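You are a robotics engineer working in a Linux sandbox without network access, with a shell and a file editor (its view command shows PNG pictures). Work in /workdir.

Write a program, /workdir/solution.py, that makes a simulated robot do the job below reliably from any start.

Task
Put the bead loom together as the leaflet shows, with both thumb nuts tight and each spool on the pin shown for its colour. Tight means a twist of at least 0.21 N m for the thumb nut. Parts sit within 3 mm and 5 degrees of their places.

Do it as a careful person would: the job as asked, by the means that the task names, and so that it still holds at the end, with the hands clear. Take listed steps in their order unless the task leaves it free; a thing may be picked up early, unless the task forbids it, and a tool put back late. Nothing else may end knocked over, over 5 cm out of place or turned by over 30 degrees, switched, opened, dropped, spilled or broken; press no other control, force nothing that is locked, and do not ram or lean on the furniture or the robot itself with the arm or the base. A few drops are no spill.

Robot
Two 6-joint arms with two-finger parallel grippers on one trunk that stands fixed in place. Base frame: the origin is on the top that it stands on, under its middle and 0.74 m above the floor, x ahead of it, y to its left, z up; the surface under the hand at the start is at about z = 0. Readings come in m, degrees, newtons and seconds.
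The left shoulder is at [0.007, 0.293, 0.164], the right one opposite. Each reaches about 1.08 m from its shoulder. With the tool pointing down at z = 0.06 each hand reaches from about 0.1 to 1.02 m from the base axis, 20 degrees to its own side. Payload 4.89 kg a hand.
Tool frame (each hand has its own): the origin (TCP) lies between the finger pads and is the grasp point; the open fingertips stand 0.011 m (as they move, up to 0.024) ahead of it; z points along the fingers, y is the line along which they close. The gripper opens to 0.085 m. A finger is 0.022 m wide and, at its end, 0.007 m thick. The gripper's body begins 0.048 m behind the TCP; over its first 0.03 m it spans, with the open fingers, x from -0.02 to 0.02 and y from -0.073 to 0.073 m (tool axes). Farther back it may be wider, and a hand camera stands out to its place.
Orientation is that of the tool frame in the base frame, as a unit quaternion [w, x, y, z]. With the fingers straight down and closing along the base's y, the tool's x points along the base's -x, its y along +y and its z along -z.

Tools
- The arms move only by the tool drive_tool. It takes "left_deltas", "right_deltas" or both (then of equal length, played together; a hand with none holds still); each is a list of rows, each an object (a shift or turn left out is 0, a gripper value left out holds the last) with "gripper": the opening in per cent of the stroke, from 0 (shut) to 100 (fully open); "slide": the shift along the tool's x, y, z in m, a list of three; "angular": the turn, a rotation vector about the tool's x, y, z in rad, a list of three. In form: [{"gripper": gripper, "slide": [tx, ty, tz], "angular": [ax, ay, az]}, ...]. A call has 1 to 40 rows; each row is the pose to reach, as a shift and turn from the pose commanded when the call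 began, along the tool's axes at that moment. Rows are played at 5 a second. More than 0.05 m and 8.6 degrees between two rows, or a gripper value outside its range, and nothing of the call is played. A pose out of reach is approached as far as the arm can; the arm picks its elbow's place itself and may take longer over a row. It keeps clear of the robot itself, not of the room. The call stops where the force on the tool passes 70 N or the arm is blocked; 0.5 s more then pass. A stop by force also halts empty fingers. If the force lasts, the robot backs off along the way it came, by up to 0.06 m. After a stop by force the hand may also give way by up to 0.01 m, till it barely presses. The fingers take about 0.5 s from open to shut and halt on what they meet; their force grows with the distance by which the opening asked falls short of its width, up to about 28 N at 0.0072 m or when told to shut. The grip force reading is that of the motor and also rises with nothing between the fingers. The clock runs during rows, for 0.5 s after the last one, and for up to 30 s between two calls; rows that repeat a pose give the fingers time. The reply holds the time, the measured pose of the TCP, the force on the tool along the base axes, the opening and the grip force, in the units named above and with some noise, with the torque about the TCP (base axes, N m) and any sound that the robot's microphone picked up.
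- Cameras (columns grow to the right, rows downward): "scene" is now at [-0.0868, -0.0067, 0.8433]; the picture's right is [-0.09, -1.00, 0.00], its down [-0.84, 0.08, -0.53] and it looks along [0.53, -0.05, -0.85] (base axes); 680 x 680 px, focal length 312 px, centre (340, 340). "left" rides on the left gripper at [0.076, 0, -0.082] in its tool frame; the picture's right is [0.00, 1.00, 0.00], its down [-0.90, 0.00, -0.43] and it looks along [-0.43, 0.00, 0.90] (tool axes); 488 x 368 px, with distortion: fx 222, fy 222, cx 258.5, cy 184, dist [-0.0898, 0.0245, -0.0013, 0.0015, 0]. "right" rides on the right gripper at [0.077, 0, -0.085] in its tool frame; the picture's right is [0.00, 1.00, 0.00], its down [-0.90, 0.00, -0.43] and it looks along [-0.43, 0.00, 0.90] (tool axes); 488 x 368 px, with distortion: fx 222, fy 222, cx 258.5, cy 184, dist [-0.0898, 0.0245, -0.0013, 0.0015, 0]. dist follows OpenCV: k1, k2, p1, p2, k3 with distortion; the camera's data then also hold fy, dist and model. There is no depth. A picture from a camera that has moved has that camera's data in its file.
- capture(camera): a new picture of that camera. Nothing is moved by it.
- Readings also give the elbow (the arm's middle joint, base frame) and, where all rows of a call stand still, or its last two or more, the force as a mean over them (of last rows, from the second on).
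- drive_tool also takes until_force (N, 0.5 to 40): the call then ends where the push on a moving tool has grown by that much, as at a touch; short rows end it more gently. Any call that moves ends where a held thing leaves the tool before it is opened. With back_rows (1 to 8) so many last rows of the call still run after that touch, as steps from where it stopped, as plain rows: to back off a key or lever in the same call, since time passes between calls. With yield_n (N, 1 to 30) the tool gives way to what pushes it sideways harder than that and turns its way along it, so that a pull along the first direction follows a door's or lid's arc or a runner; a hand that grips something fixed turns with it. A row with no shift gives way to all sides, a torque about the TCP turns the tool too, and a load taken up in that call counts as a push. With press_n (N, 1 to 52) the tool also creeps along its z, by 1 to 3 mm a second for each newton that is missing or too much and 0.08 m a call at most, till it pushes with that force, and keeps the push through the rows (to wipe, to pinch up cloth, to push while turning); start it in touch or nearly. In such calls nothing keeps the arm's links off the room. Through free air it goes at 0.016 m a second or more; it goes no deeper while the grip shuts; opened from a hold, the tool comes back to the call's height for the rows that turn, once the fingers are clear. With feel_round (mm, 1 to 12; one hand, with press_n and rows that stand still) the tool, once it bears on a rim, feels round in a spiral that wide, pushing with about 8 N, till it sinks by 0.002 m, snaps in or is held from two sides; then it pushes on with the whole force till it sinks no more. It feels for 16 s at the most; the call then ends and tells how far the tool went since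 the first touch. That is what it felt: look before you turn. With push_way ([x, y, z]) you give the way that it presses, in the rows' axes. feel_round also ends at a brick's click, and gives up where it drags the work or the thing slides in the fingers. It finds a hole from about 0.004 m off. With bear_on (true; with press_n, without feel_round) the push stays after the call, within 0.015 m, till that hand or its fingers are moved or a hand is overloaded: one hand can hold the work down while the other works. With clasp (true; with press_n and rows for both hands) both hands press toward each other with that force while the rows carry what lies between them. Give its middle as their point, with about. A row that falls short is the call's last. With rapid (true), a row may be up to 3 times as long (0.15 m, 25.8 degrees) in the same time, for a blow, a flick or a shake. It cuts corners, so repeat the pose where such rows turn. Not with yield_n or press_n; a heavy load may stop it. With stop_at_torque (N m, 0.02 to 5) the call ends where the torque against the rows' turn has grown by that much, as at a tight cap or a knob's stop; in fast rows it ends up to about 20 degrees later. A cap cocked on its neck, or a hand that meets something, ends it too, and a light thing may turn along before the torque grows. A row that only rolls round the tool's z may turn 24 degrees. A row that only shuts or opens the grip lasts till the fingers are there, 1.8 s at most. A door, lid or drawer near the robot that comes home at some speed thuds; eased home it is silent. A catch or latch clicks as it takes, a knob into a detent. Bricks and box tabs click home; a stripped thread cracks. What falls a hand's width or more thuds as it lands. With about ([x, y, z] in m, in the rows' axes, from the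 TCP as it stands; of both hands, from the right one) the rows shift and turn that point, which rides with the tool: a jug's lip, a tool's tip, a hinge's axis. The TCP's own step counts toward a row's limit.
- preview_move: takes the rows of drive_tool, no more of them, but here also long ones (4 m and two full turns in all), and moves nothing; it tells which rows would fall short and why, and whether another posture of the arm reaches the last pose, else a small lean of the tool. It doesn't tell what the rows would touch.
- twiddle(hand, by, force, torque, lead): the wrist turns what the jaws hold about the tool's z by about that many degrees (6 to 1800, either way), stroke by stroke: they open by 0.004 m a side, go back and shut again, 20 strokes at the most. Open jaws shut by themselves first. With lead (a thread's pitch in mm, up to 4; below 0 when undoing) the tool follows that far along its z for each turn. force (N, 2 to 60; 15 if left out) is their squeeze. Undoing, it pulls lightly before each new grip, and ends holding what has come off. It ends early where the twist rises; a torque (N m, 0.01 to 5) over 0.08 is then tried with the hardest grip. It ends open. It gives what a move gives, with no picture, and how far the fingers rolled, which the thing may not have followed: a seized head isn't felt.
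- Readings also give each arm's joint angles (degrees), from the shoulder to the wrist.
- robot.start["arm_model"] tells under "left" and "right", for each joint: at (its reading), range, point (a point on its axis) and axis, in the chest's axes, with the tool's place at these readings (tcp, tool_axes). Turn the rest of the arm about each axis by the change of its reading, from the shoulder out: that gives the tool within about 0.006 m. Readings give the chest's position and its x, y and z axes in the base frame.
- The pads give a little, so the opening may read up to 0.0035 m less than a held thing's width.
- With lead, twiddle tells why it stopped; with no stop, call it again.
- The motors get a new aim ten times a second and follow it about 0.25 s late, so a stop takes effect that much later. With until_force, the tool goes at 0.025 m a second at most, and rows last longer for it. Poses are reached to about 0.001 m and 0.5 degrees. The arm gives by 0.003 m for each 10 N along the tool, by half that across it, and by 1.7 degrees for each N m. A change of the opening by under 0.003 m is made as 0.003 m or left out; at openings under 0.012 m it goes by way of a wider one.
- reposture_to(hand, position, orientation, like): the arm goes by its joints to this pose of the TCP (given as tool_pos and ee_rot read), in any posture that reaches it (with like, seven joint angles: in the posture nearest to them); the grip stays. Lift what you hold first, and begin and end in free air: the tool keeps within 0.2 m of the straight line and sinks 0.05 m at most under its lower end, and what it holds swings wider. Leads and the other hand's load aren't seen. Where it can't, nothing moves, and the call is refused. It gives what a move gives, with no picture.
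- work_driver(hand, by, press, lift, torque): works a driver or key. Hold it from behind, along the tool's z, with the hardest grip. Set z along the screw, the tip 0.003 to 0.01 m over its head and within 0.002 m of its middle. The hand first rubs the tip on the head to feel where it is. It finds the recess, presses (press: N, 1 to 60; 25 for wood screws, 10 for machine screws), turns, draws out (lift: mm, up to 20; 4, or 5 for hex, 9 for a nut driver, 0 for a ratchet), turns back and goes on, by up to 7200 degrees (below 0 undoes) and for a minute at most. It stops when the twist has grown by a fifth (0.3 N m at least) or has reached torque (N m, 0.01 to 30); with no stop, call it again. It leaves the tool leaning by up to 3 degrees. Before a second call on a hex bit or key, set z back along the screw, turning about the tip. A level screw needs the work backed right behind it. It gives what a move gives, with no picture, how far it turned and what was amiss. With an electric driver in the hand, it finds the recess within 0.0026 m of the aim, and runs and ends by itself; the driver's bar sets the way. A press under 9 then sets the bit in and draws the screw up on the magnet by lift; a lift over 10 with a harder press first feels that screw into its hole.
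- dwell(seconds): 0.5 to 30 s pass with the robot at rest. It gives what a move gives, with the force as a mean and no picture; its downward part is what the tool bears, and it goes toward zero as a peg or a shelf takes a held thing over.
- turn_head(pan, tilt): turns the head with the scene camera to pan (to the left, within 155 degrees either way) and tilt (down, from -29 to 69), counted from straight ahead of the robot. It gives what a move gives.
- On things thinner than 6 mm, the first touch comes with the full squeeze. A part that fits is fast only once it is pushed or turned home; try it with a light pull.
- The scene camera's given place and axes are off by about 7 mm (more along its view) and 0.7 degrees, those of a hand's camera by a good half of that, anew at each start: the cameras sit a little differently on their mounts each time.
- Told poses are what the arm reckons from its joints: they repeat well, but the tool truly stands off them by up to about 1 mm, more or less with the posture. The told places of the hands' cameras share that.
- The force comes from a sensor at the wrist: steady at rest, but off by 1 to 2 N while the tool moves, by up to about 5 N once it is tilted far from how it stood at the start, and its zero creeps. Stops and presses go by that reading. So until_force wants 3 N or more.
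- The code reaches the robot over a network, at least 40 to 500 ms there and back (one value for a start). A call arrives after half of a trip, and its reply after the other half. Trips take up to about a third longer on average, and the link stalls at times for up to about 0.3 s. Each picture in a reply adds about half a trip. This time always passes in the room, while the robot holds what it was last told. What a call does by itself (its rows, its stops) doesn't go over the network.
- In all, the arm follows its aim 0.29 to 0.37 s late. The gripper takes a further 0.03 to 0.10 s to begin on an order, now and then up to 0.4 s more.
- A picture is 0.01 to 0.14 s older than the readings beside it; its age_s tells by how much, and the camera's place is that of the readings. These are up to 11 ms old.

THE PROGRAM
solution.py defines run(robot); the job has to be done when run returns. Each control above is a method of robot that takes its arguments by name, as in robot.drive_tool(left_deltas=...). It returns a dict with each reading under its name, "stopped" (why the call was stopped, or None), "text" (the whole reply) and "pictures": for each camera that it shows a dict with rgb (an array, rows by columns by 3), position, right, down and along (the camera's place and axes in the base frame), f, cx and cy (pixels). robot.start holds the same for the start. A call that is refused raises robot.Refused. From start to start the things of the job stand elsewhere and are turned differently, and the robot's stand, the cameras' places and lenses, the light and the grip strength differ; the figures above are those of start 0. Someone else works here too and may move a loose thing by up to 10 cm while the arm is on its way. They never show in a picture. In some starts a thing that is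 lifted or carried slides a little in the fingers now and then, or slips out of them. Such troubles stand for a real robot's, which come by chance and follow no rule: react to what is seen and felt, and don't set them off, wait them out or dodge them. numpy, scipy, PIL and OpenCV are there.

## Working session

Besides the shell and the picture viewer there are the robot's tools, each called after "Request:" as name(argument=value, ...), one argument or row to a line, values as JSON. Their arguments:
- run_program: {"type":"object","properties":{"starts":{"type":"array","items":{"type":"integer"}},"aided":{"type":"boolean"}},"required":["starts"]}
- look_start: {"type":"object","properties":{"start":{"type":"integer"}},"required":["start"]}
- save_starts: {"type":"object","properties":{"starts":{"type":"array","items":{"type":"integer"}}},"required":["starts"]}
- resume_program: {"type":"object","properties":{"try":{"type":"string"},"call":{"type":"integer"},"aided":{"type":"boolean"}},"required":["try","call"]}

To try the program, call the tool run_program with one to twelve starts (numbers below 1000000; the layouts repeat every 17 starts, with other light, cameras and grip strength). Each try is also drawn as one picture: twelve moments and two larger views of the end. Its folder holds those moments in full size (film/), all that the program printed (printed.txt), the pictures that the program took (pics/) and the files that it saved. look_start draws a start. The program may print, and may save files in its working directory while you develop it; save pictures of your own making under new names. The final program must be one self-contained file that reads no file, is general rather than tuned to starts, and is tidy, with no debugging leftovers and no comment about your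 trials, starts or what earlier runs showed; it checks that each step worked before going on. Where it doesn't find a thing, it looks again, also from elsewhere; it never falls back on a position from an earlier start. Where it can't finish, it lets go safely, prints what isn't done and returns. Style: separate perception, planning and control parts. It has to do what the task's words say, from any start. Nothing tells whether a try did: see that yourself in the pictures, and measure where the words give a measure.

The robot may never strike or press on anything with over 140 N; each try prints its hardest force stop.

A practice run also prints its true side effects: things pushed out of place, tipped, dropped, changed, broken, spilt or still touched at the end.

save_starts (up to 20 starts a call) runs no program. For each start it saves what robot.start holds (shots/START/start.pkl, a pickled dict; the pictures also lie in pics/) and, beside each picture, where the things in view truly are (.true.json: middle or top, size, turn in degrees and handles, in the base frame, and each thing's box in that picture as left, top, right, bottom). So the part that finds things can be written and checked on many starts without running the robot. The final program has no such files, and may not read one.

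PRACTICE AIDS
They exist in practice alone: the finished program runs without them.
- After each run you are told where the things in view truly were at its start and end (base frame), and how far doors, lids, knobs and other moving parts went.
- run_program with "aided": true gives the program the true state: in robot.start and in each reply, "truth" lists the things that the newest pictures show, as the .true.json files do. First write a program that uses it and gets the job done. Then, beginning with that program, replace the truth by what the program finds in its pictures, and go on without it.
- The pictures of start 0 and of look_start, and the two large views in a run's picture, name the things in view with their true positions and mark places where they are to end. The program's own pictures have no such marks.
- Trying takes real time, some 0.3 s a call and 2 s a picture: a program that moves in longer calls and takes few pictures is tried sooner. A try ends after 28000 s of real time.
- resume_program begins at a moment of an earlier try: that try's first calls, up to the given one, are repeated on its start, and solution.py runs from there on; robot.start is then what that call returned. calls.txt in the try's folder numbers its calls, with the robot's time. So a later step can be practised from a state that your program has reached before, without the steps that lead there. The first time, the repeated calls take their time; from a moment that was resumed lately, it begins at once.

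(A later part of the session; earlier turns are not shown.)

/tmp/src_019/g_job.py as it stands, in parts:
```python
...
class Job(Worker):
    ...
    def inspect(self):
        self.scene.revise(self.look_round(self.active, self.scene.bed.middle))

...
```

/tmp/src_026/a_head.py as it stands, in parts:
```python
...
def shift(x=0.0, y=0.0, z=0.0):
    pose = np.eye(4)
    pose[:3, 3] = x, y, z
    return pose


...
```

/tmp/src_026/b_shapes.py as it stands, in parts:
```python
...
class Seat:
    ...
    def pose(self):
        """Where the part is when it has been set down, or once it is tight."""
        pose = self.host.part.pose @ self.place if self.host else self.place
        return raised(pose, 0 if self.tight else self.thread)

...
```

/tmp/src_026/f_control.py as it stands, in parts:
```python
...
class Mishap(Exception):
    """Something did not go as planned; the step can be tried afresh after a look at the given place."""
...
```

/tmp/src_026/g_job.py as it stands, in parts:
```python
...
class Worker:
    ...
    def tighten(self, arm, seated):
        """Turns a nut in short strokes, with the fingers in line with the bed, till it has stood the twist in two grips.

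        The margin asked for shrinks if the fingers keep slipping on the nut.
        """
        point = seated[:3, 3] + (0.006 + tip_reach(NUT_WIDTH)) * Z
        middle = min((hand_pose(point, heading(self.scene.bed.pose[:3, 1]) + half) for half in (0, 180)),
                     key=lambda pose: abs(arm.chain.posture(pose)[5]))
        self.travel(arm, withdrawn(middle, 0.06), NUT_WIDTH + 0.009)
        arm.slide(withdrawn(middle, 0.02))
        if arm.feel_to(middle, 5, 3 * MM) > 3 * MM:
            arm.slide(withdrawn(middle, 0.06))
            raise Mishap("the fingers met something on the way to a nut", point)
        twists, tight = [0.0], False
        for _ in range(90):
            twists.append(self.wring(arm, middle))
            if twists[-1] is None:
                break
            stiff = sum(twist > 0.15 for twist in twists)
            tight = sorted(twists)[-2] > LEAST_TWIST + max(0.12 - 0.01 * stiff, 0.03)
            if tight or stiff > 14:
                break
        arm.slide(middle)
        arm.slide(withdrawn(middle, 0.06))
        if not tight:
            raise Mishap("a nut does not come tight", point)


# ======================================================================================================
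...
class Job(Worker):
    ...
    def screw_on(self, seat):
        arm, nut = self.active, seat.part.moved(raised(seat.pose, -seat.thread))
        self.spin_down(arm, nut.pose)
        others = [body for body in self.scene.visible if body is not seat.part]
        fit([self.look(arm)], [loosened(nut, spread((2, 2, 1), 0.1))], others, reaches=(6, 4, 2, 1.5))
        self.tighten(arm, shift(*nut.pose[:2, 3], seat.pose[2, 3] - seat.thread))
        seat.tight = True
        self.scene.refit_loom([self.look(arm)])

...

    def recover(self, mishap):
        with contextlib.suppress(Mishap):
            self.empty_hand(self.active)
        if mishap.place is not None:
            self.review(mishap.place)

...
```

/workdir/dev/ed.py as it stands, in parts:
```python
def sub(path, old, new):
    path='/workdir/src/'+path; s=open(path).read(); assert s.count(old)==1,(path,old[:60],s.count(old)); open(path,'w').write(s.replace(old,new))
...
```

View /workdir/runs/026_start112/film.png

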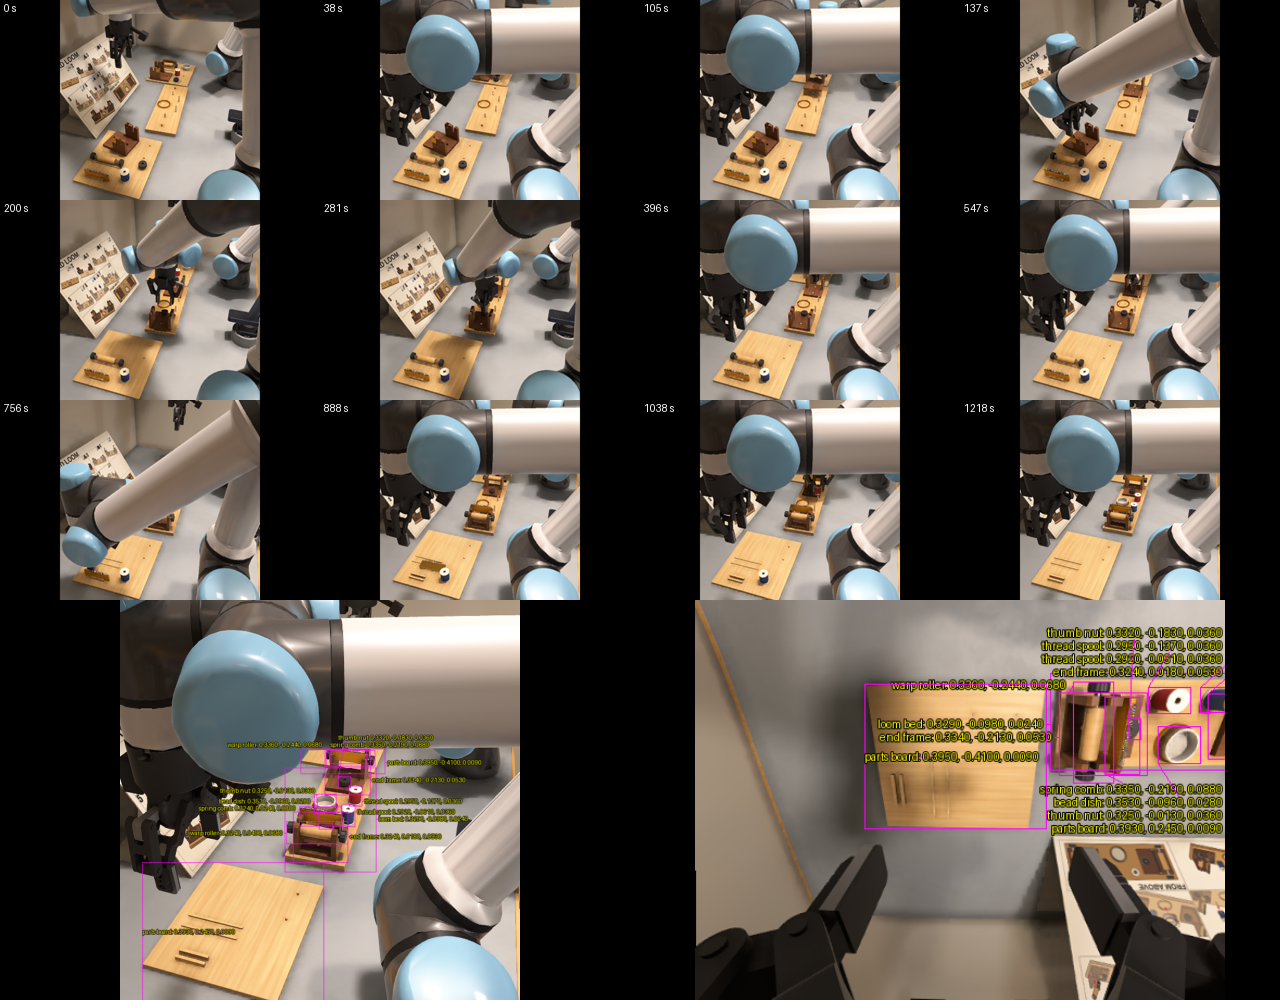

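```bash
cd /workdir; python3 - <<'E'
exec(open('/workdir/dev/ed.py').read())
f='g_job.py'
import inspect
print(inspect.getsource(sub) if False else open('/workdir/dev/ed.py').read())
E
sed -n 1,232p src/g_job.py
```

```text
def sub(path, old, new):
    path='/workdir/src/'+path; s=open(path).read(); assert s.count(old)==1,(path,old[:60],s.count(old)); open(path,'w').write(s.replace(old,new))
def between(path, start, end, new):
    path='/workdir/src/'+path; s=open(path).read(); assert s.count(start)==1,(path,start,s.count(start)); a=s.index(start); b=s.index(end,a+1) if end else len(s); open(path,'w').write(s[:a]+new+s[b:])



# ======================================================================================================
# Control: looking, taking, setting down and screwing
# ======================================================================================================

# Where an arm looks at first: the target, counted outward on its own side, the distance and the hand's yaw.
STATIONS = (((0.28, 0.05), 0.35, 0), ((0.29, 0.33), 0.30, 75), ((0.31, 0.31), 0.26, 10), ((0.26, 0.10), 0.30, -85),
            ((0.26, 0.31), 0.29, -145))
UNSEEN = [Body("leaflet", shift(0.36, y, 0)) for y in (-0.1, 0.1)] + [
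    Body("clutter", np.eye(4), Shape(50).box((0, 600), (-600, 600), (0, 80), "table"))]
ROUNDS, TRIES = 80, 12
SQUEEZE, NUT_HEIGHT, NUT_WIDTH, STROKE_ANGLE, LEAST_TWIST = 0.011, 0.016, 0.0276, 33, 0.21


class Worker:
    """The two arms at work in the scene, one at a time while the other is parked."""

    def __init__(self, robot):
        self.link = Link(robot)
        self.arms = [Arm(self.link, side) for side in SIDES]
        self.active, self.scene = self.arms[1], None

    def other(self, arm):
        return self.arms[arm is self.arms[0]]

    def nearest_arms(self, place):
        return sorted(self.arms, key=lambda arm: -arm.outward * place[1])

    def space(self, arm, parked=True):
        other = self.other(arm)
        pose = other.park if parked else other.pose
        things, low, high = UNSEEN, (-0.15, -0.58, -1), (0.56, 0.58, 0.66)
        if self.scene:
            things, (left, right) = self.scene.visible, (board.pose[1, 3] for board in self.scene.boards)
            low, high = (-0.15, min(right - 0.3, -0.58), -1), (0.58, max(left + 0.28, 0.58), 0.66)
        things = things + [arm.collar, other.collar, hand_at(pose, STROKE)] + ([other.held] if other.load else [])
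        return Space(arm.chain, things, other.chain.links(pose) or [], np.array([low, high]))

    def travel(self, arm, goal, opening=None, beyond=()):
        """Brings the hand to the goal, provided that the robot can get there and on through the poses beyond."""
        other = self.other(arm)
        if goal is not arm.park and not other.load and mismatch(other.pose, other.park) > 0.01:
            self.travel(other, other.park)
        space = self.space(arm, parked=False)
        legs = space.route(arm.aim, goal, (arm.opening, arm.opening if opening is None else opening), arm.load)
        if legs is None or not arm.reaches([*legs[0], *legs[1], *legs[2], *beyond]):
            raise Mishap(f"the {arm.side} arm finds no way")
        arm.follow(legs, opening)

    def look(self, arm):
        return arm.look([a.shoulder for a in self.arms] + [self.other(arm).hand])

    def look_from(self, arm, poses):
        views = []
        for pose in poses:
            with contextlib.suppress(Mishap):
                self.travel(arm, pose, STROKE)
                views.append(self.look(arm))
        return views

    def survey(self, sidestep=0.0):
        """Pictures of the leaflet and of the whole work area."""
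        views = []
        for arm in self.arms:
            poses = [looking_at(np.array([x + sidestep / 2, (y + sidestep) * arm.outward, 0]), span, yaw * arm.outward, -8)
                     for (x, y), span, yaw in STATIONS]
            if arm.side == "left":
                poses.insert(0, looking_at(np.array([0.5, sidestep, 0.08]), 0.33, 0, 20))
            views += self.look_from(arm, poses)
        return views

    def look_round(self, arm, place):
        """Pictures of a place from three sides."""
        target, space = np.array([place[0], place[1], 0.02]), self.space(arm)
        poses = [pose for pose in (space.viewpoint(target, 0.26, yaw) for yaw in (-110, 0, 110)) if pose is not None]
        spins_wanted = [arm.chain.posture(pose)[5] for pose in poses]
        order = np.argsort(spins_wanted)
        return self.look_from(arm, [poses[i] for i in (order if arm.chain.posture(arm.aim)[5] < 0 else order[::-1])])

    def look_across(self, arm, part, tool):
        """A close picture of a part from the side that the tool's own camera misses, if there is room for one."""
        space, yaw, spin = self.space(arm), heading(tool[:3, 1]), arm.chain.posture(tool)[5]
        poses = [pose for pose in (space.viewpoint(part.middle, 0.22, yaw + half, (10, -5)) for half in (0, 180)) if pose is not None]
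        return self.look_from(arm, sorted(poses, key=lambda pose: abs(arm.chain.posture(pose)[5] - spin / 2))[:1])

    def take(self, arm, part, transfer):
        """Goes to a part, makes sure of its place, grips and lifts it."""
        grasp, hold = transfer.grasp, transfer.take
        self.active, part.pose = arm, hold.body.pose
        arm.shunned.append(hold.tool)
        views = self.look_across(arm, part, hold.tool)
        share, count = glance(part, views, self.scene.visible, 4)
        if share < 0.3 and count > 60:
            raise Mishap(f"the {part.kind} is not where it was", part.middle)
        self.travel(arm, withdrawn(hold.tool, STANDOFF), hold.opening, beyond=[hold.tool, raised(hold.tool, LIFT)])
        if not self.scene.confirm(part, views + [self.look(arm)]):
            raise Mishap(f"the {part.kind} is not where it was", part.middle)
        hold = self.space(arm).without(part).hold(part, grasp, LIFT)
        if hold is None:
            raise Mishap(f"there is no room to grip the {part.kind} that way")
        arm.slide(arm.allowing_for_sag(withdrawn(hold.tool, STANDOFF - 0.008)), hold.opening)
        if arm.feel_to(hold.tool, 5, 4 * MM) > 3 * MM:
            arm.slide(withdrawn(hold.tool, STANDOFF))
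            raise Mishap(f"the fingers met something on the way to the {part.kind}", part.middle)
        arm.grip(grasp.width - SQUEEZE)
        self.scene.parts.remove(part)
        in_hand = inverse(nudged(grasp.tool, difference(hold.tool, arm.pose) * (1, 0, 1, 0, 1, 0)))
        arm.load, arm.grip_width = part.moved(in_hand), grasp.width
        if not arm.holding:
            self.let_go(arm, hold.opening)
            raise Mishap(f"the grip missed the {part.kind}", part.middle)
        aside = self.space(arm).way_out([arm.hand, arm.held])
        if aside.any():
            arm.slide(raised(arm.aim, SKIM))
            arm.feel_to(shift(*aside) @ arm.pose, 5, 3 * MM)
        arm.slide(raised(arm.aim, LIFT), step=0.01)

    def hand_over(self, giver, given, transfer):
        """Brings the load to a hold in mid air, where the other hand takes it."""
        taker, grasp = self.other(giver), transfer.grasp
        self.travel(giver, given.tool)
        tool = giver.pose @ inverse(given.tool) @ transfer.take.tool
        self.travel(taker, withdrawn(tool, PARTING), transfer.take.opening, beyond=[tool])
        taker.slide(taker.allowing_for_sag(withdrawn(tool, 0.03)), step=0.015)
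        if giver.holding and taker.feel_to(tool, 4, 3 * MM) < 3 * MM:
            taker.grip(grasp.width - SQUEEZE)
            taker.load, taker.grip_width = giver.load.moved(inverse(grasp.tool)), grasp.width
        self.active, free, opening = (taker, giver, given.opening) if taker.holding else (giver, taker, transfer.take.opening)
        free.load = None
        free.grip(opening)
        free.slide(withdrawn(free.aim, PARTING), step=0.015)
        self.travel(free, free.park)
        if self.active is giver:
            raise Mishap("the other hand did not get hold of the part", giver.held.middle)

    def let_go(self, arm, opening):
        """Opens the fingers and draws them back; the part is taken to stay where it is."""
        part, arm.load = arm.held, None
        self.scene.parts.append(part)
        arm.grip(opening)
        arm.slide(withdrawn(arm.aim, STANDOFF), step=0.015)
        return part

    def sight(self, arm, seat):
        """Finds, in one picture, where the seat is and how the part lies in the fingers; a comb shows only its edge there."""
        view, held = self.look(arm), arm.held
        if not arm.holding:
            raise Mishap(f"the {held.kind} slipped out", held.middle)
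        if held.kind != "comb" and not locate_held(held, view, arm.pose, self.scene.visible):
            raise Mishap(f"the {held.kind} lies oddly in the fingers", held.middle)
        arm.load.pose = inverse(arm.pose) @ held.pose
        if seat.host and not self.scene.track([view], seat, [held]):
            raise Mishap("the bed is not where it was", self.scene.bed.middle)

    def lower(self, arm, goal, depth):
        """Comes down on a pose, feeling for the way in over the last depth. Returns by how much it stays too high."""
        arm.slide(arm.allowing_for_sag(raised(goal, depth + 0.012)), step=0.006)
        arm.feel_to(raised(goal, -0.007), 4, 1.2 * MM)
        if arm.pose[2, 3] - goal[2, 3] > 0.0015 and depth:
            arm.press_down(6, 14)
        return arm.pose[2, 3] - goal[2, 3]

    def put(self, arm, hold, seat):
        """Sets the load down in its seat, turned as planned, and lets go."""
        variant = inverse(seat.pose) @ hold.body.pose

        def goal():
            return seat.pose @ variant @ inverse(arm.load.pose)

        self.travel(arm, raised(goal(), seat.depth + HOVER))
        for _ in range(3):
            self.sight(arm, seat)
            if self.space(arm).room(hand_at(goal(), arm.opening), TIGHT) <= 0:
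                raise Mishap(f"the {seat.kind} has slid too far in the fingers")
            if self.lower(arm, goal(), seat.depth) > (0 if seat.thread else seat.slack) and seat.host:
                arm.press_down(5, 2, feel_round=4)
                self.sight(arm, seat)
            if not arm.holding:
                raise Mishap(f"the {seat.kind} slipped out", arm.held.middle)
            if seat.offset(arm.held)[2] < seat.slack:
                return self.let_go(arm, hold.opening)
            arm.slide(raised(arm.aim, goal()[2, 3] + seat.depth + HOVER - arm.pose[2, 3]), step=0.006)
        raise Mishap(f"the {seat.name} does not go in", seat.pose[:3, 3])

    def lay_aside(self, arm):
        """Sets the load down in a free place."""
        held, space = arm.held, self.space(arm)
        grasp = Grasp(inverse(arm.load.pose), arm.grip_width, 0)
        for seat in itertools.chain(*stopovers(held, self.scene.visible)):
            hold = space.best_hold(held.moved(seat.pose), grasp, HOVER, 25)
            if hold and space.route(arm.aim, raised(hold.tool, HOVER), (arm.opening, arm.opening), arm.load):
                return self.put(arm, hold, seat)
        raise Mishap(f"there is no place to lay the {held.kind} down")

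    def drag(self, arm, part, tool, way):
        """Draws a part over the ground, through the given shifts, with the shut fingertips on its top."""
        self.active = arm
        self.travel(arm, withdrawn(tool, STANDOFF), 0)
        arm.slide(withdrawn(tool, 0.015))
        if arm.feel_to(withdrawn(tool, -0.005), 3, 1.2 * MM) > 1.5 * MM:
            arm.play([arm.aim] * 3 + thinned(arm.aim, [shift(*step) @ arm.aim for step in way[1:]], 4 * MM, 5), press_n=6, push_way=arm.downward)
            part.pose = shift(*way[-1]) @ part.pose
        arm.slide(withdrawn(raised(arm.aim, 0.003), STANDOFF), step=0.015)

    def spin_down(self, arm, seated):
        """Runs a nut down towards that pose with the shut fingertips on its top, a whole turn of the wrist at a time."""
        space = self.space(arm).without(*(part for part in self.scene.parts if part.kind == "nut"))
        point = seated[:3, 3] + (NUT_HEIGHT + tip_reach(0)) * Z
        swing = arm.chain.posture(hand_pose(point))[0]
        sweep = [hand_pose(point, swing + spin) for spin in np.linspace(165, -165, 16)]
        free = [space.room(hand, TIGHT) >= TIGHT and space.elbow_room(hand.pose, [hand], SELF_GAP) >= SELF_GAP
                for hand in (hand_at(pose, 0) for pose in sweep)]
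        runs = [[pose for pose, _ in run] for ok, run in itertools.groupby(zip(sweep, free), lambda entry: entry[1]) if ok]
        sweep = max(runs, key=len, default=[])
        if len(sweep) < 4:
            return
        self.travel(arm, raised(sweep[0], 0.06), 0)
        arm.slide(raised(sweep[0], THREAD * MM + 0.004))
        heights = []
        for _ in range(180 // len(sweep)):
            arm.feel_to(raised(sweep[0], -0.002), 3, 1.0 * MM)
            level = arm.aim[2, 3] - point[2]
            arm.play([raised(pose, level) for pose in sweep[:1] + sweep], press_n=5)
            heights.append(arm.pose[2, 3] - point[2])
            arm.slide(raised(arm.aim, 0.004))
            if len(heights) > 2 and heights[-3] - heights[-1] < 0.035 * MM * len(sweep):
                break
            arm.move([raised(pose, heights[-1] + 0.003) for pose in sweep[::-1]])
        arm.slide(raised(arm.aim, 0.055))

    def wring(self, arm, middle):
```

```bash
cd /workdir; python3 - <<'E'
exec(open('/workdir/dev/ed.py').read())
f='g_job.py'
sub(f,'''        The margin asked for shrinks if the fingers keep slipping on the nut.
''','''        The margin asked for shrinks if the fingers keep slipping on the nut. Returns the twist that it stood.
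''')
sub(f,'''            raise Mishap("a nut does not come tight", point)
''','''            raise Mishap("a nut does not come tight", point)
        return sorted(twists)[-2]
''')
sub(f,'''        self.tighten(arm, shift(*nut.pose[:2, 3], seat.pose[2, 3] - seat.thread))
        seat.tight = True
''','''        twist = self.tighten(arm, shift(*nut.pose[:2, 3], seat.pose[2, 3] - seat.thread))
        print(f"The {seat.name} is tight at {twist:.2f} N m.")
        seat.tight = True
''')
sub(f,'''    def recover(self, mishap):
''','''    def recover(self, mishap):
        print(f"Trying again: {mishap}.")
''')
E
grep -n "tighten\|recover" dev/trace.py; grep -n "def name" -A6 src/b_shapes.py; grep -n "Seat(" src/*.py | cut -c1-220; dev/build.sh; python3 dev/names.py
```

```text
138:for _n in ('fill', 'recover', 'review', 'spin_down', 'tighten', 'lay_aside', 'survey', 'stand_clear', 'check', 'hand_over', 'drag'): _wrap(Job, _n)
src/b_shapes.py:351:    base = Seat("bed", "bed", None, bed.pose)
src/b_shapes.py:353:    frames = [Seat(f"{name} end frame", "frame", base, at(end * FRAME_X, 0, BED_TOP, 90 - 90 * end), STUD_TOP - BED_TOP)
src/b_shapes.py:356:    nuts = [Seat(f"{name} thumb nut", "nut", frame, at(STUD_X - FRAME_X, 0, PLATE_TOP), 3, THREAD) for name, frame in ends]
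src/b_shapes.py:357:    rollers = [Seat(f"{name} roller", "roller", frame, at(ROLLER_SLOT_X, 0, ROLLER_SLOT_FLOOR + 4), CHEEK_TOP - ROLLER_SLOT_FLOOR)
src/b_shapes.py:359:    combs = [Seat(f"{name} comb", "comb", frame, at(COMB_SLOT_X, 0, COMB_SLOT_FLOOR), CHEEK_TOP - COMB_SLOT_FLOOR)
src/b_shapes.py:361:    spools = [Seat(f"{colour} spool", colour, base, at(end * PIN_X, PIN_Y, BED_TOP + 18), PIN_TOP - BED_TOP)
src/b_shapes.py:363:    return [frames, nuts, rollers, combs, spools, [Seat("bead dish", "dish", base, at(0, RING_Y, BED_TOP), RING_TOP - BED_TOP)]]
src/e_plan.py:398:        groups.append([Seat(body.kind, body.kind, None, option.pose) for option in laid if free(option)])
2274 solution.py
unused ['run']
unused methods []
```

Request:
run_program(
  starts=[114,115,116,117,118,119,120,121,122,123,124,125],
)

```text
start 114: the program ran to its end; ended at 1090 s after 487 calls; force stops 0; side effects: none; picture: runs/027_start114/film.png
truly, at the start (base frame, m): loom bed middle [0.255, -0.024, 0.024], turned 103.0 degrees; end frame middle [0.301, 0.216, 0.044], turned 176.0 degrees; warp roller middle [0.335, 0.314, 0.021], turned -90.0 degrees; spring comb middle [0.335, 0.38, 0.025], turned -90.0 degrees; thread spool middle [0.209, 0.216, 0.027], turned 157.0 degrees; end frame middle [0.335, -0.292, 0.044], turned 0.0 degrees; warp roller middle [0.335, -0.384, 0.021], turned -90.0 degrees; spring comb middle [0.335, -0.45, 0.025], turned -90.0 degrees; thread spool middle [0.236, -0.35, 0.027], turned 70.0 degrees; bead dish middle [0.205, -0.422, 0.019], turned -3.0 degrees; thumb nut middle [0.243, 0.348, 0.017], turned -124.0 degrees; thumb nut middle [0.206, -0.232, 0.013], turned -34.0 degrees; leaflet middle [0.526, -0.053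, 0.133], turned -90.0 degrees; parts board middle [0.295, -0.36, 0.009], turned -90.0 degrees; parts board middle [0.295, 0.29, 0.009], turned -90.0 degrees
truly, at the end (base frame, m): loom bed middle [0.255, -0.023, 0.024], turned 100.0 degrees; end frame middle [0.235, 0.09, 0.053], turned 100.0 degrees; warp roller middle [0.229, 0.121, 0.068], turned 100.0 degrees; spring comb middle [0.233, 0.096, 0.088], turned -80.0 degrees; thread spool middle [0.212, 0.009, 0.036], turned -116.0 degrees; end frame middle [0.276, -0.136, 0.053], turned -80.0 degrees; warp roller middle [0.282, -0.167, 0.068], turned -80.0 degrees; spring comb middle [0.277, -0.143, 0.088], turned -80.0 degrees; thread spool middle [0.226, -0.066, 0.036], turned -148.0 degrees; bead dish middle [0.278, -0.018, 0.028], turned -99.0 degrees; thumb nut middle [0.24, 0.061, 0.036], turned 165.0 degrees; thumb nut middle [0.27, -0.107, 0.036], turned 164.0 degrees; parts board middle [0.295, -0.36, 0.009], turned -90.0 degrees; parts board middle [0.295, 0.29, 0.009], turned -90.0 degrees; leaflet middle [0.526, -0.053, 0.133], turned -90.0 degrees
The right thumb nut is tight at 0.32 N m.
Trying again: there is no room to grip the nut that way.
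The left thumb nut is tight at 0.33 N m.
The loom is put together.

start 115: the program ran to its end; ended at 944 s after 498 calls; force stops 0; side effects: none; picture: runs/027_start115/film.png
truly, at the start (base frame, m): loom bed middle [0.244, -0.024, 0.024], turned -91.0 degrees; end frame middle [0.335, 0.222, 0.044], turned 0.0 degrees; warp roller middle [0.335, 0.314, 0.021], turned -90.0 degrees; spring comb middle [0.335, 0.38, 0.025], turned -90.0 degrees; thread spool middle [0.2, 0.362, 0.027], turned 125.0 degrees; end frame middle [0.332, -0.284, 0.044], turned -1.0 degrees; warp roller middle [0.331, -0.376, 0.021], turned -91.0 degrees; spring comb middle [0.329, -0.442, 0.025], turned -91.0 degrees; thumb nut middle [0.198, 0.281, 0.017], turned -88.0 degrees; thumb nut middle [0.221, -0.265, 0.017], turned 89.0 degrees; leaflet middle [0.529, -0.066, 0.133], turned -90.0 degrees; parts board middle [0.291, -0.351, 0.009], turned -91.0 degrees
truly, at the end (base frame, m): loom bed middle [0.247, -0.026, 0.024], turned -93.0 degrees; end frame middle [0.252, 0.088, 0.053], turned 87.0 degrees; warp roller middle [0.253, 0.12, 0.068], turned -93.0 degrees; spring comb middle [0.253, 0.095, 0.088], turned -93.0 degrees; thread spool middle [0.282, -0.066, 0.036], turned -58.0 degrees; end frame middle [0.242, -0.141, 0.053], turned -93.0 degrees; warp roller middle [0.24, -0.172, 0.068], turned -93.0 degrees; spring comb middle [0.241, -0.148, 0.088], turned -93.0 degrees; thread spool middle [0.284, 0.01, 0.036], turned 70.0 degrees; bead dish middle [0.223, -0.026, 0.028], turned -57.0 degrees; thumb nut middle [0.251, 0.059, 0.036], turned -132.0 degrees; thumb nut middle [0.243, -0.111, 0.036], turned 121.0 degrees; parts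 board middle [0.291, -0.352, 0.009], turned -91.0 degrees; parts board middle [0.295, 0.29, 0.009], turned -90.0 degrees; leaflet middle [0.529, -0.066, 0.133], turned -90.0 degrees; club t-shirt middle [0.241, 0.739, 0.04], its own corners (two of the hem, then the upper outer ends) [[0.23, 0.775, 0.006], [0.216, 0.751, 0.006], [0.26, 0.667, 0.005], [0.176, 0.842, 0.005]], the middle of its top edge [0.269, 0.796, 0.008], 19% lying open
The left thumb nut is tight at 0.37 N m.
The right thumb nut is tight at 0.32 N m.
The loom is put together.

start 116: the program ran to its end; ended at 909 s after 496 calls; force stops 0; side effects: none; picture: runs/027_start116/film.png
truly, at the start (base frame, m): loom bed middle [0.254, -0.082, 0.024], turned -93.0 degrees; end frame middle [0.335, 0.172, 0.044], turned 0.0 degrees; warp roller middle [0.335, 0.264, 0.021], turned -90.0 degrees; spring comb middle [0.335, 0.33, 0.025], turned -90.0 degrees; thread spool middle [0.194, 0.217, 0.027], turned -17.0 degrees; end frame middle [0.327, -0.347, 0.044], turned -4.0 degrees; warp roller middle [0.32, -0.439, 0.021], turned -94.0 degrees; spring comb middle [0.314, -0.505, 0.025], turned -94.0 degrees; thread spool middle [0.239, -0.368, 0.027], turned 51.0 degrees; bead dish middle [0.211, -0.469, 0.019], turned -94.0 degrees; thumb nut middle [0.218, 0.266, 0.017], turned 32.0 degrees; thumb nut middle [0.205, -0.299, 0.017], turned 164.0 degrees; leaflet middle [0.523, -0.085, 0.133], turned -88.0 degrees; parts board middle [0.281, -0.412, 0.009], turned -94.0 degrees; parts board middle [0.295, 0.24, 0.009], turned -90.0 degrees
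truly, at the end (base frame, m): loom bed middle [0.255, -0.081, 0.024], turned -92.0 degrees; end frame middle [0.259, 0.034, 0.053], turned 88.0 degrees; warp roller middle [0.26, 0.065, 0.068], turned -92.0 degrees; spring comb middle [0.259, 0.041, 0.088], turned 88.0 degrees; thread spool middle [0.289, -0.12, 0.036], turned -124.0 degrees; end frame middle [0.25, -0.196, 0.053], turned -93.0 degrees; warp roller middle [0.249, -0.228, 0.068], turned -93.0 degrees; spring comb middle [0.25, -0.203, 0.088], turned 87.0 degrees; thread spool middle [0.292, -0.045, 0.036], turned -41.0 degrees; bead dish middle [0.231, -0.08, 0.028], turned 37.0 degrees; thumb nut middle [0.258, 0.004, 0.036], turned -102.0 degrees; thumb nut middle [0.252, -0.166, 0.036], turned 59.0 degrees; parts board middle [0.282, -0.412, 0.009], turned -94.0 degrees; parts board middle [0.295, 0.24, 0.009], turned -90.0 degrees; leaflet middle [0.523, -0.085, 0.133], turned -88.0 degrees; club t-shirt middle [0.242, 0.689, 0.04], its own corners (two of the hem, then the upper outer ends) [[0.23, 0.725, 0.006], [0.216, 0.701, 0.006], [0.26, 0.617, 0.005], [0.176, 0.792, 0.005]], the middle of its top edge [0.269, 0.746, 0.008], 19% lying open
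The left thumb nut is tight at 0.34 N m.
Trying again: there is no room to grip the nut that way.
The right thumb nut is tight at 0.32 N m.
The loom is put together.

start 117: the program ran to its end; ended at 873 s after 485 calls; force stops 0; side effects: none; picture: runs/027_start117/film.png
truly, at the start (base frame, m): loom bed middle [0.24, -0.103, 0.024], turned -130.0 degrees; end frame middle [0.335, 0.172, 0.044], turned 0.0 degrees; warp roller middle [0.335, 0.264, 0.021], turned -90.0 degrees; spring comb middle [0.335, 0.33, 0.025], turned -90.0 degrees; thread spool middle [0.247, 0.086, 0.013], turned -6.0 degrees; end frame middle [0.335, -0.342, 0.044], turned 0.0 degrees; warp roller middle [0.335, -0.434, 0.021], turned -90.0 degrees; spring comb middle [0.335, -0.5, 0.025], turned -90.0 degrees; thread spool middle [0.242, -0.387, 0.027], turned -23.0 degrees; bead dish middle [0.229, -0.472, 0.019], turned -90.0 degrees; thumb nut middle [0.227, 0.282, 0.017], turned 75.0 degrees; thumb nut middle [0.202, -0.319, 0.017], turned 58.0 degrees; leaflet middle [0.526, -0.1, 0.133], turned -89.0 degrees; parts board middle [0.295, -0.41, 0.009], turned -90.0 degrees
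truly, at the end (base frame, m): loom bed middle [0.24, -0.102, 0.024], turned -131.0 degrees; end frame middle [0.315, -0.016, 0.053], turned 49.0 degrees; warp roller middle [0.336, 0.008, 0.068], turned -131.0 degrees; spring comb middle [0.32, -0.011, 0.088], turned -131.0 degrees; thread spool middle [0.241, -0.154, 0.036], turned 128.0 degrees; end frame middle [0.164, -0.188, 0.053], turned -131.0 degrees; warp roller middle [0.143, -0.212, 0.068], turned 49.0 degrees; spring comb middle [0.159, -0.194, 0.088], turned 48.0 degrees; thread spool middle [0.291, -0.098, 0.036], turned 106.0 degrees; bead dish middle [0.221, -0.086, 0.028], turned 94.0 degrees; thumb nut middle [0.296, -0.039, 0.036], turned -95.0 degrees; thumb nut middle [0.183, -0.166, 0.036], turned 154.0 degrees; parts board middle [0.295, -0.41, 0.009], turned -90.0 degrees; parts board middle [0.295, 0.24, 0.009], turned -90.0 degrees; leaflet middle [0.526, -0.1, 0.133], turned -89.0 degrees; club t-shirt middle [0.242, 0.689, 0.04], its own corners (two of the hem, then the upper outer ends) [[0.23, 0.725, 0.006], [0.216, 0.701, 0.006], [0.26, 0.617, 0.005], [0.176, 0.792, 0.005]], the middle of its top edge [0.269, 0.746, 0.008], 19% lying open
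The left thumb nut is tight at 0.35 N m.
The right thumb nut is tight at 0.32 N m.
Trying again: the left arm was stopped: stopped in row 4 (left hand): the held thing left the tool; the commanded pose is now the measured one.
The loom is put together.

start 118: the program ran to its end; ended at 1051 s after 529 calls; force stops 0; side effects: none; picture: runs/027_start118/film.png
truly, at the start (base frame, m): loom bed middle [0.235, 0.021, 0.024], turned -84.0 degrees; end frame middle [0.335, 0.272, 0.044], turned 0.0 degrees; warp roller middle [0.335, 0.364, 0.021], turned -90.0 degrees; spring comb middle [0.335, 0.43, 0.025], turned -90.0 degrees; thread spool middle [0.372, 0.146, 0.018], turned 57.0 degrees; end frame middle [0.335, -0.242, 0.044], turned 0.0 degrees; warp roller middle [0.335, -0.334, 0.021], turned -90.0 degrees; spring comb middle [0.335, -0.4, 0.025], turned -90.0 degrees; thread spool middle [0.24, -0.288, 0.027], turned -135.0 degrees; bead dish middle [0.229, -0.372, 0.019], turned -90.0 degrees; thumb nut middle [0.239, 0.313, 0.017], turned 1.0 degrees; thumb nut middle [0.23, -0.205, 0.017], turned -53.0 degrees; leaflet middle [0.525, 0.015, 0.133], turned -90.0 degrees; parts board middle [0.295, -0.31, 0.009], turned -90.0 degrees; parts board middle [0.295, 0.34, 0.009], turned -90.0 degrees
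truly, at the end (base frame, m): loom bed middle [0.236, 0.019, 0.024], turned -85.0 degrees; end frame middle [0.227, 0.134, 0.053], turned 94.0 degrees; warp roller middle [0.226, 0.165, 0.068], turned 94.0 degrees; spring comb middle [0.227, 0.14, 0.088], turned -86.0 degrees; thread spool middle [0.276, -0.015, 0.036], turned -27.0 degrees; end frame middle [0.246, -0.095, 0.053], turned -85.0 degrees; warp roller middle [0.25, -0.126, 0.068], turned -85.0 degrees; spring comb middle [0.247, -0.102, 0.088], turned -85.0 degrees; thread spool middle [0.269, 0.06, 0.036], turned 131.0 degrees; bead dish middle [0.212, 0.018, 0.028], turned 82.0 degrees; thumb nut middle [0.229, 0.104, 0.036], turned -126.0 degrees; thumb nut middle [0.244, -0.065, 0.036], turned 129.0 degrees; parts board middle [0.295, 0.339, 0.009], turned -90.0 degrees; parts board middle [0.295, -0.31, 0.009], turned -90.0 degrees; leaflet middle [0.525, 0.015, 0.133], turned -90.0 degrees
Trying again: the frame is not where it was.
The left thumb nut is tight at 0.33 N m.
The right thumb nut is tight at 0.30 N m.
Trying again: there is no room to grip the red that way.
Trying again: there is no room to grip the dish that way.
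The loom is put together.

start 119: the program ran to its end; ended at 1085 s after 485 calls; force stops 0; side effects: none; picture: runs/027_start119/film.png
truly, at the start (base frame, m): loom bed middle [0.289, -0.037, 0.024], turned -97.0 degrees; end frame middle [0.349, 0.228, 0.044], turned 87.0 degrees; warp roller middle [0.214, 0.333, 0.02], turned 92.0 degrees; spring comb middle [0.335, 0.38, 0.025], turned -90.0 degrees; thread spool middle [0.224, 0.284, 0.027], turned -96.0 degrees; end frame middle [0.335, -0.292, 0.044], turned 0.0 degrees; warp roller middle [0.335, -0.384, 0.021], turned -90.0 degrees; spring comb middle [0.335, -0.45, 0.025], turned -90.0 degrees; thread spool middle [0.223, -0.335, 0.027], turned -90.0 degrees; bead dish middle [0.213, -0.393, 0.019], turned -166.0 degrees; thumb nut middle [0.223, 0.205, 0.017], turned 90.0 degrees; thumb nut middle [0.255, -0.29, 0.017], turned 90.0 degrees; leaflet middle [0.52, -0.035, 0.133], turned -90.0 degrees; parts board middle [0.295, -0.36, 0.009], turned -90.0 degrees; parts board middle [0.295, 0.29, 0.009], turned -90.0 degrees
truly, at the end (base frame, m): loom bed middle [0.295, -0.038, 0.024], turned -99.0 degrees; end frame middle [0.313, 0.075, 0.053], turned 80.0 degrees; warp roller middle [0.318, 0.106, 0.068], turned -100.0 degrees; spring comb middle [0.314, 0.082, 0.088], turned -100.0 degrees; thread spool middle [0.325, -0.082, 0.036], turned 60.0 degrees; end frame middle [0.277, -0.151, 0.053], turned -99.0 degrees; warp roller middle [0.271, -0.183, 0.068], turned -100.0 degrees; spring comb middle [0.275, -0.158, 0.088], turned -99.0 degrees; thread spool middle [0.336, -0.006, 0.036], turned 65.0 degrees; bead dish middle [0.271, -0.035, 0.028],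 turned -47.0 degrees; thumb nut middle [0.308, 0.046, 0.036], turned 142.0 degrees; thumb nut middle [0.281, -0.122, 0.036], turned 80.0 degrees; parts board middle [0.295, -0.361, 0.009], turned -90.0 degrees; parts board middle [0.295, 0.29, 0.009], turned -90.0 degrees; leaflet middle [0.52, -0.035, 0.133], turned -90.0 degrees
The left thumb nut is tight at 0.45 N m.
The right thumb nut is tight at 0.39 N m.
The loom is put together.

start 120: the program ran to its end; ended at 946 s after 476 calls; force stops 0; side effects: none; picture: runs/027_start120/film.png
truly, at the start (base frame, m): loom bed middle [0.222, -0.025, 0.024], turned -82.0 degrees; end frame middle [0.335, 0.222, 0.044], turned 0.0 degrees; warp roller middle [0.335, 0.314, 0.021], turned -90.0 degrees; spring comb middle [0.335, 0.38, 0.025], turned -90.0 degrees; thread spool middle [0.243, 0.338, 0.027], turned -112.0 degrees; end frame middle [0.335, -0.292, 0.044], turned 0.0 degrees; warp roller middle [0.335, -0.384, 0.021], turned -90.0 degrees; spring comb middle [0.335, -0.45, 0.025], turned -90.0 degrees; thumb nut middle [0.251, 0.201, 0.017], turned 166.0 degrees; thumb nut middle [0.202, -0.264, 0.017], turned 121.0 degrees; leaflet middle [0.525, -0.035, 0.133], turned -90.0 degrees; parts board middle [0.295, -0.36, 0.009], turned -90.0 degrees
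truly, at the end (base frame, m): loom bed middle [0.219, -0.026, 0.024], turned -82.0 degrees; end frame middle [0.204, 0.088, 0.053], turned 97.0 degrees; warp roller middle [0.2, 0.119, 0.068], turned -83.0 degrees; spring comb middle [0.203, 0.094, 0.088], turned -83.0 degrees; thread spool middle [0.26, -0.058, 0.036], turned 30.0 degrees; end frame middle [0.234, -0.14, 0.053], turned -83.0 degrees; warp roller middle [0.239, -0.171, 0.068], turned -83.0 degrees; spring comb middle [0.235, -0.146, 0.088], turned -83.0 degrees; thread spool middle [0.251, 0.016, 0.036], turned 17.0 degrees; bead dish middle [0.196, -0.029, 0.028], turned 173.0 degrees; thumb nut middle [0.208, 0.058, 0.036], turned -139.0 degrees; thumb nut middle [0.231, -0.11, 0.036], turned 22.0 degrees; parts board middle [0.295, -0.36, 0.009], turned -90.0 degrees; parts board middle [0.295, 0.29, 0.009], turned -90.0 degrees; leaflet middle [0.525, -0.035, 0.133], turned -90.0 degrees; club t-shirt middle [0.241, 0.739, 0.04], its own corners (two of the hem, then the upper outer ends) [[0.23, 0.775, 0.006], [0.216, 0.751, 0.006], [0.26, 0.667, 0.005], [0.176, 0.842, 0.005]], the middle of its top edge [0.269, 0.796, 0.008], 19% lying open
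Trying again: the frame lies oddly in the fingers.
The left thumb nut is tight at 0.36 N m.
The right thumb nut is tight at 0.44 N m.
Trying again: the comb did not stay as it was set down.
The loom is put together.

start 121: the program ran to its end; ended at 816 s after 453 calls; force stops 0; side effects: none; picture: runs/027_start121/film.png
truly, at the start (base frame, m): loom bed middle [0.27, 0.01, 0.024], turned -110.0 degrees; end frame middle [0.385, 0.272, 0.044], turned 0.0 degrees; warp roller middle [0.385, 0.364, 0.021], turned -90.0 degrees; spring comb middle [0.385, 0.43, 0.025], turned -90.0 degrees; thread spool middle [0.264, 0.275, 0.027], turned -75.0 degrees; end frame middle [0.385, -0.242, 0.044], turned 0.0 degrees; warp roller middle [0.385, -0.334, 0.021], turned -90.0 degrees; spring comb middle [0.385, -0.4, 0.025], turned -90.0 degrees; thread spool middle [0.261, -0.311, 0.027], turned 119.0 degrees; bead dish middle [0.279, -0.372, 0.019], turned -90.0 degrees; thumb nut middle [0.298, -0.213, 0.017], turned 21.0 degrees; leaflet middle [0.577, 0.009, 0.133], turned -89.0 degrees; parts board middle [0.345, -0.31, 0.009], turned -90.0 degrees; parts board middle [0.345, 0.34, 0.009], turned -90.0 degrees
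truly, at the end (base frame, m): loom bed middle [0.272, 0.011, 0.024], turned -111.0 degrees; end frame middle [0.311, 0.118, 0.053], turned 69.0 degrees; warp roller middle [0.323, 0.148, 0.068], turned -111.0 degrees; spring comb middle [0.313, 0.125, 0.088], turned -111.0 degrees; thread spool middle [0.291, -0.037, 0.036], turned 177.0 degrees; end frame middle [0.232, -0.096, 0.053], turned -111.0 degrees; warp roller middle [0.221, -0.126, 0.068], turned -110.0 degrees; spring comb middle [0.23, -0.103, 0.088], turned -111.0 degrees; thread spool middle [0.319, 0.035, 0.036], turned -37.0 degrees; bead dish middle [0.249, 0.02, 0.028], turned 92.0 degrees; thumb nut middle [0.302, 0.09, 0.036], turned 3.0 degrees; thumb nut middle [0.242, -0.069, 0.036], turned -46.0 degrees; parts board middle [0.345, 0.339, 0.009], turned -90.0 degrees; parts board middle [0.345, -0.31, 0.009], turned -90.0 degrees
The left thumb nut is tight at 0.34 N m.
The right thumb nut is tight at 0.37 N m.
The loom is put together.

start 122: the program ran to its end; ended at 846 s after 447 calls; force stops 0; side effects: none; picture: runs/027_start122/film.png
truly, at the start (base frame, m): loom bed middle [0.281, 0.016, 0.024], turned -53.0 degrees; end frame middle [0.406, 0.291, 0.044], turned -99.0 degrees; warp roller middle [0.242, 0.389, 0.02], turned -60.0 degrees; spring comb middle [0.385, 0.43, 0.025], turned -90.0 degrees; thread spool middle [0.243, 0.317, 0.027], turned -55.0 degrees; end frame middle [0.378, -0.26, 0.044], turned -3.0 degrees; warp roller middle [0.373, -0.351, 0.021], turned -93.0 degrees; spring comb middle [0.369, -0.417, 0.025], turned -93.0 degrees; thread spool middle [0.263, -0.296, 0.027], turned -93.0 degrees; bead dish middle [0.265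, -0.383, 0.019], turned -93.0 degrees; thumb nut middle [0.309, 0.228, 0.017], turned 32.0 degrees; thumb nut middle [0.267, -0.236, 0.017], turned 87.0 degrees; leaflet middle [0.575, -0.024, 0.133], turned -91.0 degrees; parts board middle [0.345, 0.34, 0.009], turned -90.0 degrees; parts board middle [0.334, -0.325, 0.009], turned -93.0 degrees
truly, at the end (base frame, m): loom bed middle [0.284, 0.009, 0.024], turned -54.0 degrees; end frame middle [0.217, 0.102, 0.053], turned 126.0 degrees; warp roller middle [0.199, 0.127, 0.068], turned -54.0 degrees; spring comb middle [0.213, 0.107, 0.088], turned -54.0 degrees; thread spool middle [0.335, -0.001, 0.036], turned 175.0 degrees; end frame middle [0.352, -0.084, 0.053], turned -54.0 degrees; warp roller middle [0.371, -0.109, 0.068], turned -54.0 degrees; spring comb middle [0.357, -0.09, 0.088], turned -54.0 degrees; thread spool middle [0.291, 0.061, 0.036], turned -146.0 degrees; bead dish middle [0.264, -0.006, 0.028], turned -24.0 degrees; thumb nut middle [0.234, 0.077, 0.036], turned -137.0 degrees; thumb nut middle [0.334, -0.06, 0.036], turned 5.0 degrees; parts board middle [0.345, 0.34, 0.009], turned -90.0 degrees; parts board middle [0.334, -0.326, 0.009], turned -93.0 degrees
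The left thumb nut is tight at 0.35 N m.
The right thumb nut is tight at 0.42 N m.
The loom is put together.

start 123: the program ran to its end; ended at 925 s after 470 calls; force stops 0; side effects: none; picture: runs/027_start123/film.png
truly, at the start (base frame, m): loom bed middle [0.171, 0.065, 0.024], turned 104.0 degrees; end frame middle [0.286, 0.322, 0.044], turned 0.0 degrees; warp roller middle [0.286, 0.414, 0.021], turned -90.0 degrees; spring comb middle [0.286, 0.48, 0.025], turned -90.0 degrees; end frame middle [0.285, -0.192, 0.044], turned 0.0 degrees; warp roller middle [0.285, -0.284, 0.021], turned -90.0 degrees; spring comb middle [0.285, -0.35, 0.025], turned -90.0 degrees; thread spool middle [0.16, -0.225, 0.027], turned -72.0 degrees; bead dish middle [0.179, -0.322, 0.019], turned -90.0 degrees; thumb nut middle [0.312, 0.198, 0.008], turned 123.0 degrees; thumb nut middle [0.191, -0.16, 0.017], turned -55.0 degrees; leaflet middle [0.47, 0.065, 0.133], turned -90.0 degrees; parts board middle [0.245, -0.26, 0.009], turned -90.0 degrees
truly, at the end (base frame, m): loom bed middle [0.177, 0.066, 0.024], turned 102.0 degrees; end frame middle [0.154, 0.178, 0.053], turned 102.0 degrees; warp roller middle [0.148, 0.209, 0.068], turned 102.0 degrees; spring comb middle [0.152, 0.185, 0.088], turned 102.0 degrees; thread spool middle [0.134, 0.095, 0.036], turned 62.0 degrees; end frame middle [0.202, -0.047, 0.053], turned -78.0 degrees; warp roller middle [0.21, -0.078, 0.068], turned 102.0 degrees; spring comb middle [0.204, -0.054, 0.088], turned 102.0 degrees; thread spool middle [0.151, 0.021, 0.036], turned -165.0 degrees; bead dish middle [0.201, 0.071, 0.028], turned -114.0 degrees; thumb nut middle [0.16, 0.149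, 0.036], turned -83.0 degrees; thumb nut middle [0.195, -0.017, 0.036], turned -77.0 degrees; parts board middle [0.246, 0.39, 0.009], turned -90.0 degrees; parts board middle [0.245, -0.259, 0.009], turned -90.0 degrees; leaflet middle [0.47, 0.065, 0.133], turned -90.0 degrees
The right thumb nut is tight at 0.36 N m.
The left thumb nut is tight at 0.43 N m.
The loom is put together.

start 124: the program ran to its end; ended at 889 s after 447 calls; force stops 0; side effects: none; picture: runs/027_start124/film.png
truly, at the start (base frame, m): loom bed middle [0.33, -0.045, 0.024], turned -86.0 degrees; end frame middle [0.445, 0.226, 0.044], turned 56.0 degrees; warp roller middle [0.342, 0.302, 0.021], turned -12.0 degrees; spring comb middle [0.435, 0.38, 0.025], turned -90.0 degrees; thread spool middle [0.476, 0.114, 0.018], turned -26.0 degrees; end frame middle [0.435, -0.292, 0.044], turned 0.0 degrees; warp roller middle [0.435, -0.384, 0.021], turned -90.0 degrees; spring comb middle [0.435, -0.45, 0.025], turned -90.0 degrees; thread spool middle [0.347, -0.356, 0.027], turned 86.0 degrees; bead dish middle [0.329, -0.422, 0.019], turned -90.0 degrees; thumb nut middle [0.342, 0.201, 0.017], turned 135.0 degrees; thumb nut middle [0.306, -0.279, 0.017], turned 86.0 degrees; leaflet middle [0.62, -0.035, 0.133], turned -90.0 degrees; parts board middle [0.395, 0.29, 0.009], turned -90.0 degrees; parts board middle [0.395, -0.36, 0.009], turned -90.0 degrees
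truly, at the end (base frame, m): loom bed middle [0.336, -0.048, 0.024], turned -87.0 degrees; end frame middle [0.331, 0.067, 0.053], turned 92.0 degrees; warp roller middle [0.331, 0.098, 0.068], turned -88.0 degrees; spring comb middle [0.332, 0.073, 0.088], turned -88.0 degrees; thread spool middle [0.375, -0.085, 0.036], turned -114.0 degrees; end frame middle [0.342, -0.162, 0.053], turned -87.0 degrees; warp roller middle [0.344, -0.194, 0.068], turned -87.0 degrees; spring comb middle [0.342, -0.169, 0.088], turned -87.0 degrees; thread spool middle [0.37, -0.009, 0.036], turned -48.0 degrees; bead dish middle [0.312, -0.049, 0.028], turned -128.0 degrees; thumb nut middle [0.332, 0.037, 0.036], turned -170.0 degrees; thumb nut middle [0.34, -0.133, 0.036], turned -50.0 degrees; parts board middle [0.395, -0.36, 0.009], turned -90.0 degrees; parts board middle [0.395, 0.29, 0.009], turned -90.0 degrees
The left thumb nut is tight at 0.43 N m.
The right thumb nut is tight at 0.43 N m.
The loom is put together.

start 125: the program ran to its end; ended at 823 s after 455 calls; force stops 0; side effects: none; picture: runs/027_start125/film.png
truly, at the start (base frame, m): loom bed middle [0.268, -0.026, 0.024], turned -94.0 degrees; end frame middle [0.335, 0.222, 0.044], turned 0.0 degrees; warp roller middle [0.335, 0.314, 0.021], turned -90.0 degrees; spring comb middle [0.335, 0.38, 0.025], turned -90.0 degrees; thread spool middle [0.191, 0.357, 0.027], turned 172.0 degrees; end frame middle [0.359, -0.281, 0.044], turned -81.0 degrees; warp roller middle [0.335, -0.384, 0.021], turned -90.0 degrees; spring comb middle [0.335, -0.45, 0.025], turned -90.0 degrees; thumb nut middle [0.196, 0.263, 0.017], turned 167.0 degrees; thumb nut middle [0.207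, -0.242, 0.017], turned -127.0 degrees; leaflet middle [0.529, -0.032, 0.133], turned -89.0 degrees; parts board middle [0.295, -0.36, 0.009], turned -90.0 degrees; parts board middle [0.295, 0.29, 0.009], turned -90.0 degrees
truly, at the end (base frame, m): loom bed middle [0.266, -0.024, 0.024], turned -95.0 degrees; end frame middle [0.276, 0.091, 0.053], turned 85.0 degrees; warp roller middle [0.279, 0.122, 0.068], turned -95.0 degrees; spring comb middle [0.277, 0.097, 0.088], turned -95.0 degrees; thread spool middle [0.299, -0.065, 0.036], turned -26.0 degrees; end frame middle [0.256, -0.139, 0.053], turned -95.0 degrees; warp roller middle [0.254, -0.171, 0.068], turned -95.0 degrees; spring comb middle [0.255, -0.147, 0.088], turned 85.0 degrees; thread spool middle [0.305, 0.011, 0.036], turned 73.0 degrees; bead dish middle [0.242, -0.022, 0.028], turned 71.0 degrees; thumb nut middle [0.274, 0.06, 0.036], turned -157.0 degrees; thumb nut middle [0.258, -0.109, 0.036], turned 140.0 degrees; parts board middle [0.295, -0.36, 0.009], turned -90.0 degrees; parts board middle [0.295, 0.29, 0.009], turned -90.0 degrees; leaflet middle [0.529, -0.032, 0.133], turned -89.0 degrees; club t-shirt middle [0.241, 0.739, 0.04], its own corners (two of the hem, then the upper outer ends) [[0.23, 0.775, 0.006], [0.216, 0.751, 0.006], [0.26, 0.667, 0.005], [0.176, 0.842, 0.005]], the middle of its top edge [0.269, 0.796, 0.008], 19% lying open
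Trying again: the nut is not where it was.
The left thumb nut is tight at 0.36 N m.
The right thumb nut is tight at 0.36 N m.
The loom is put together.
```

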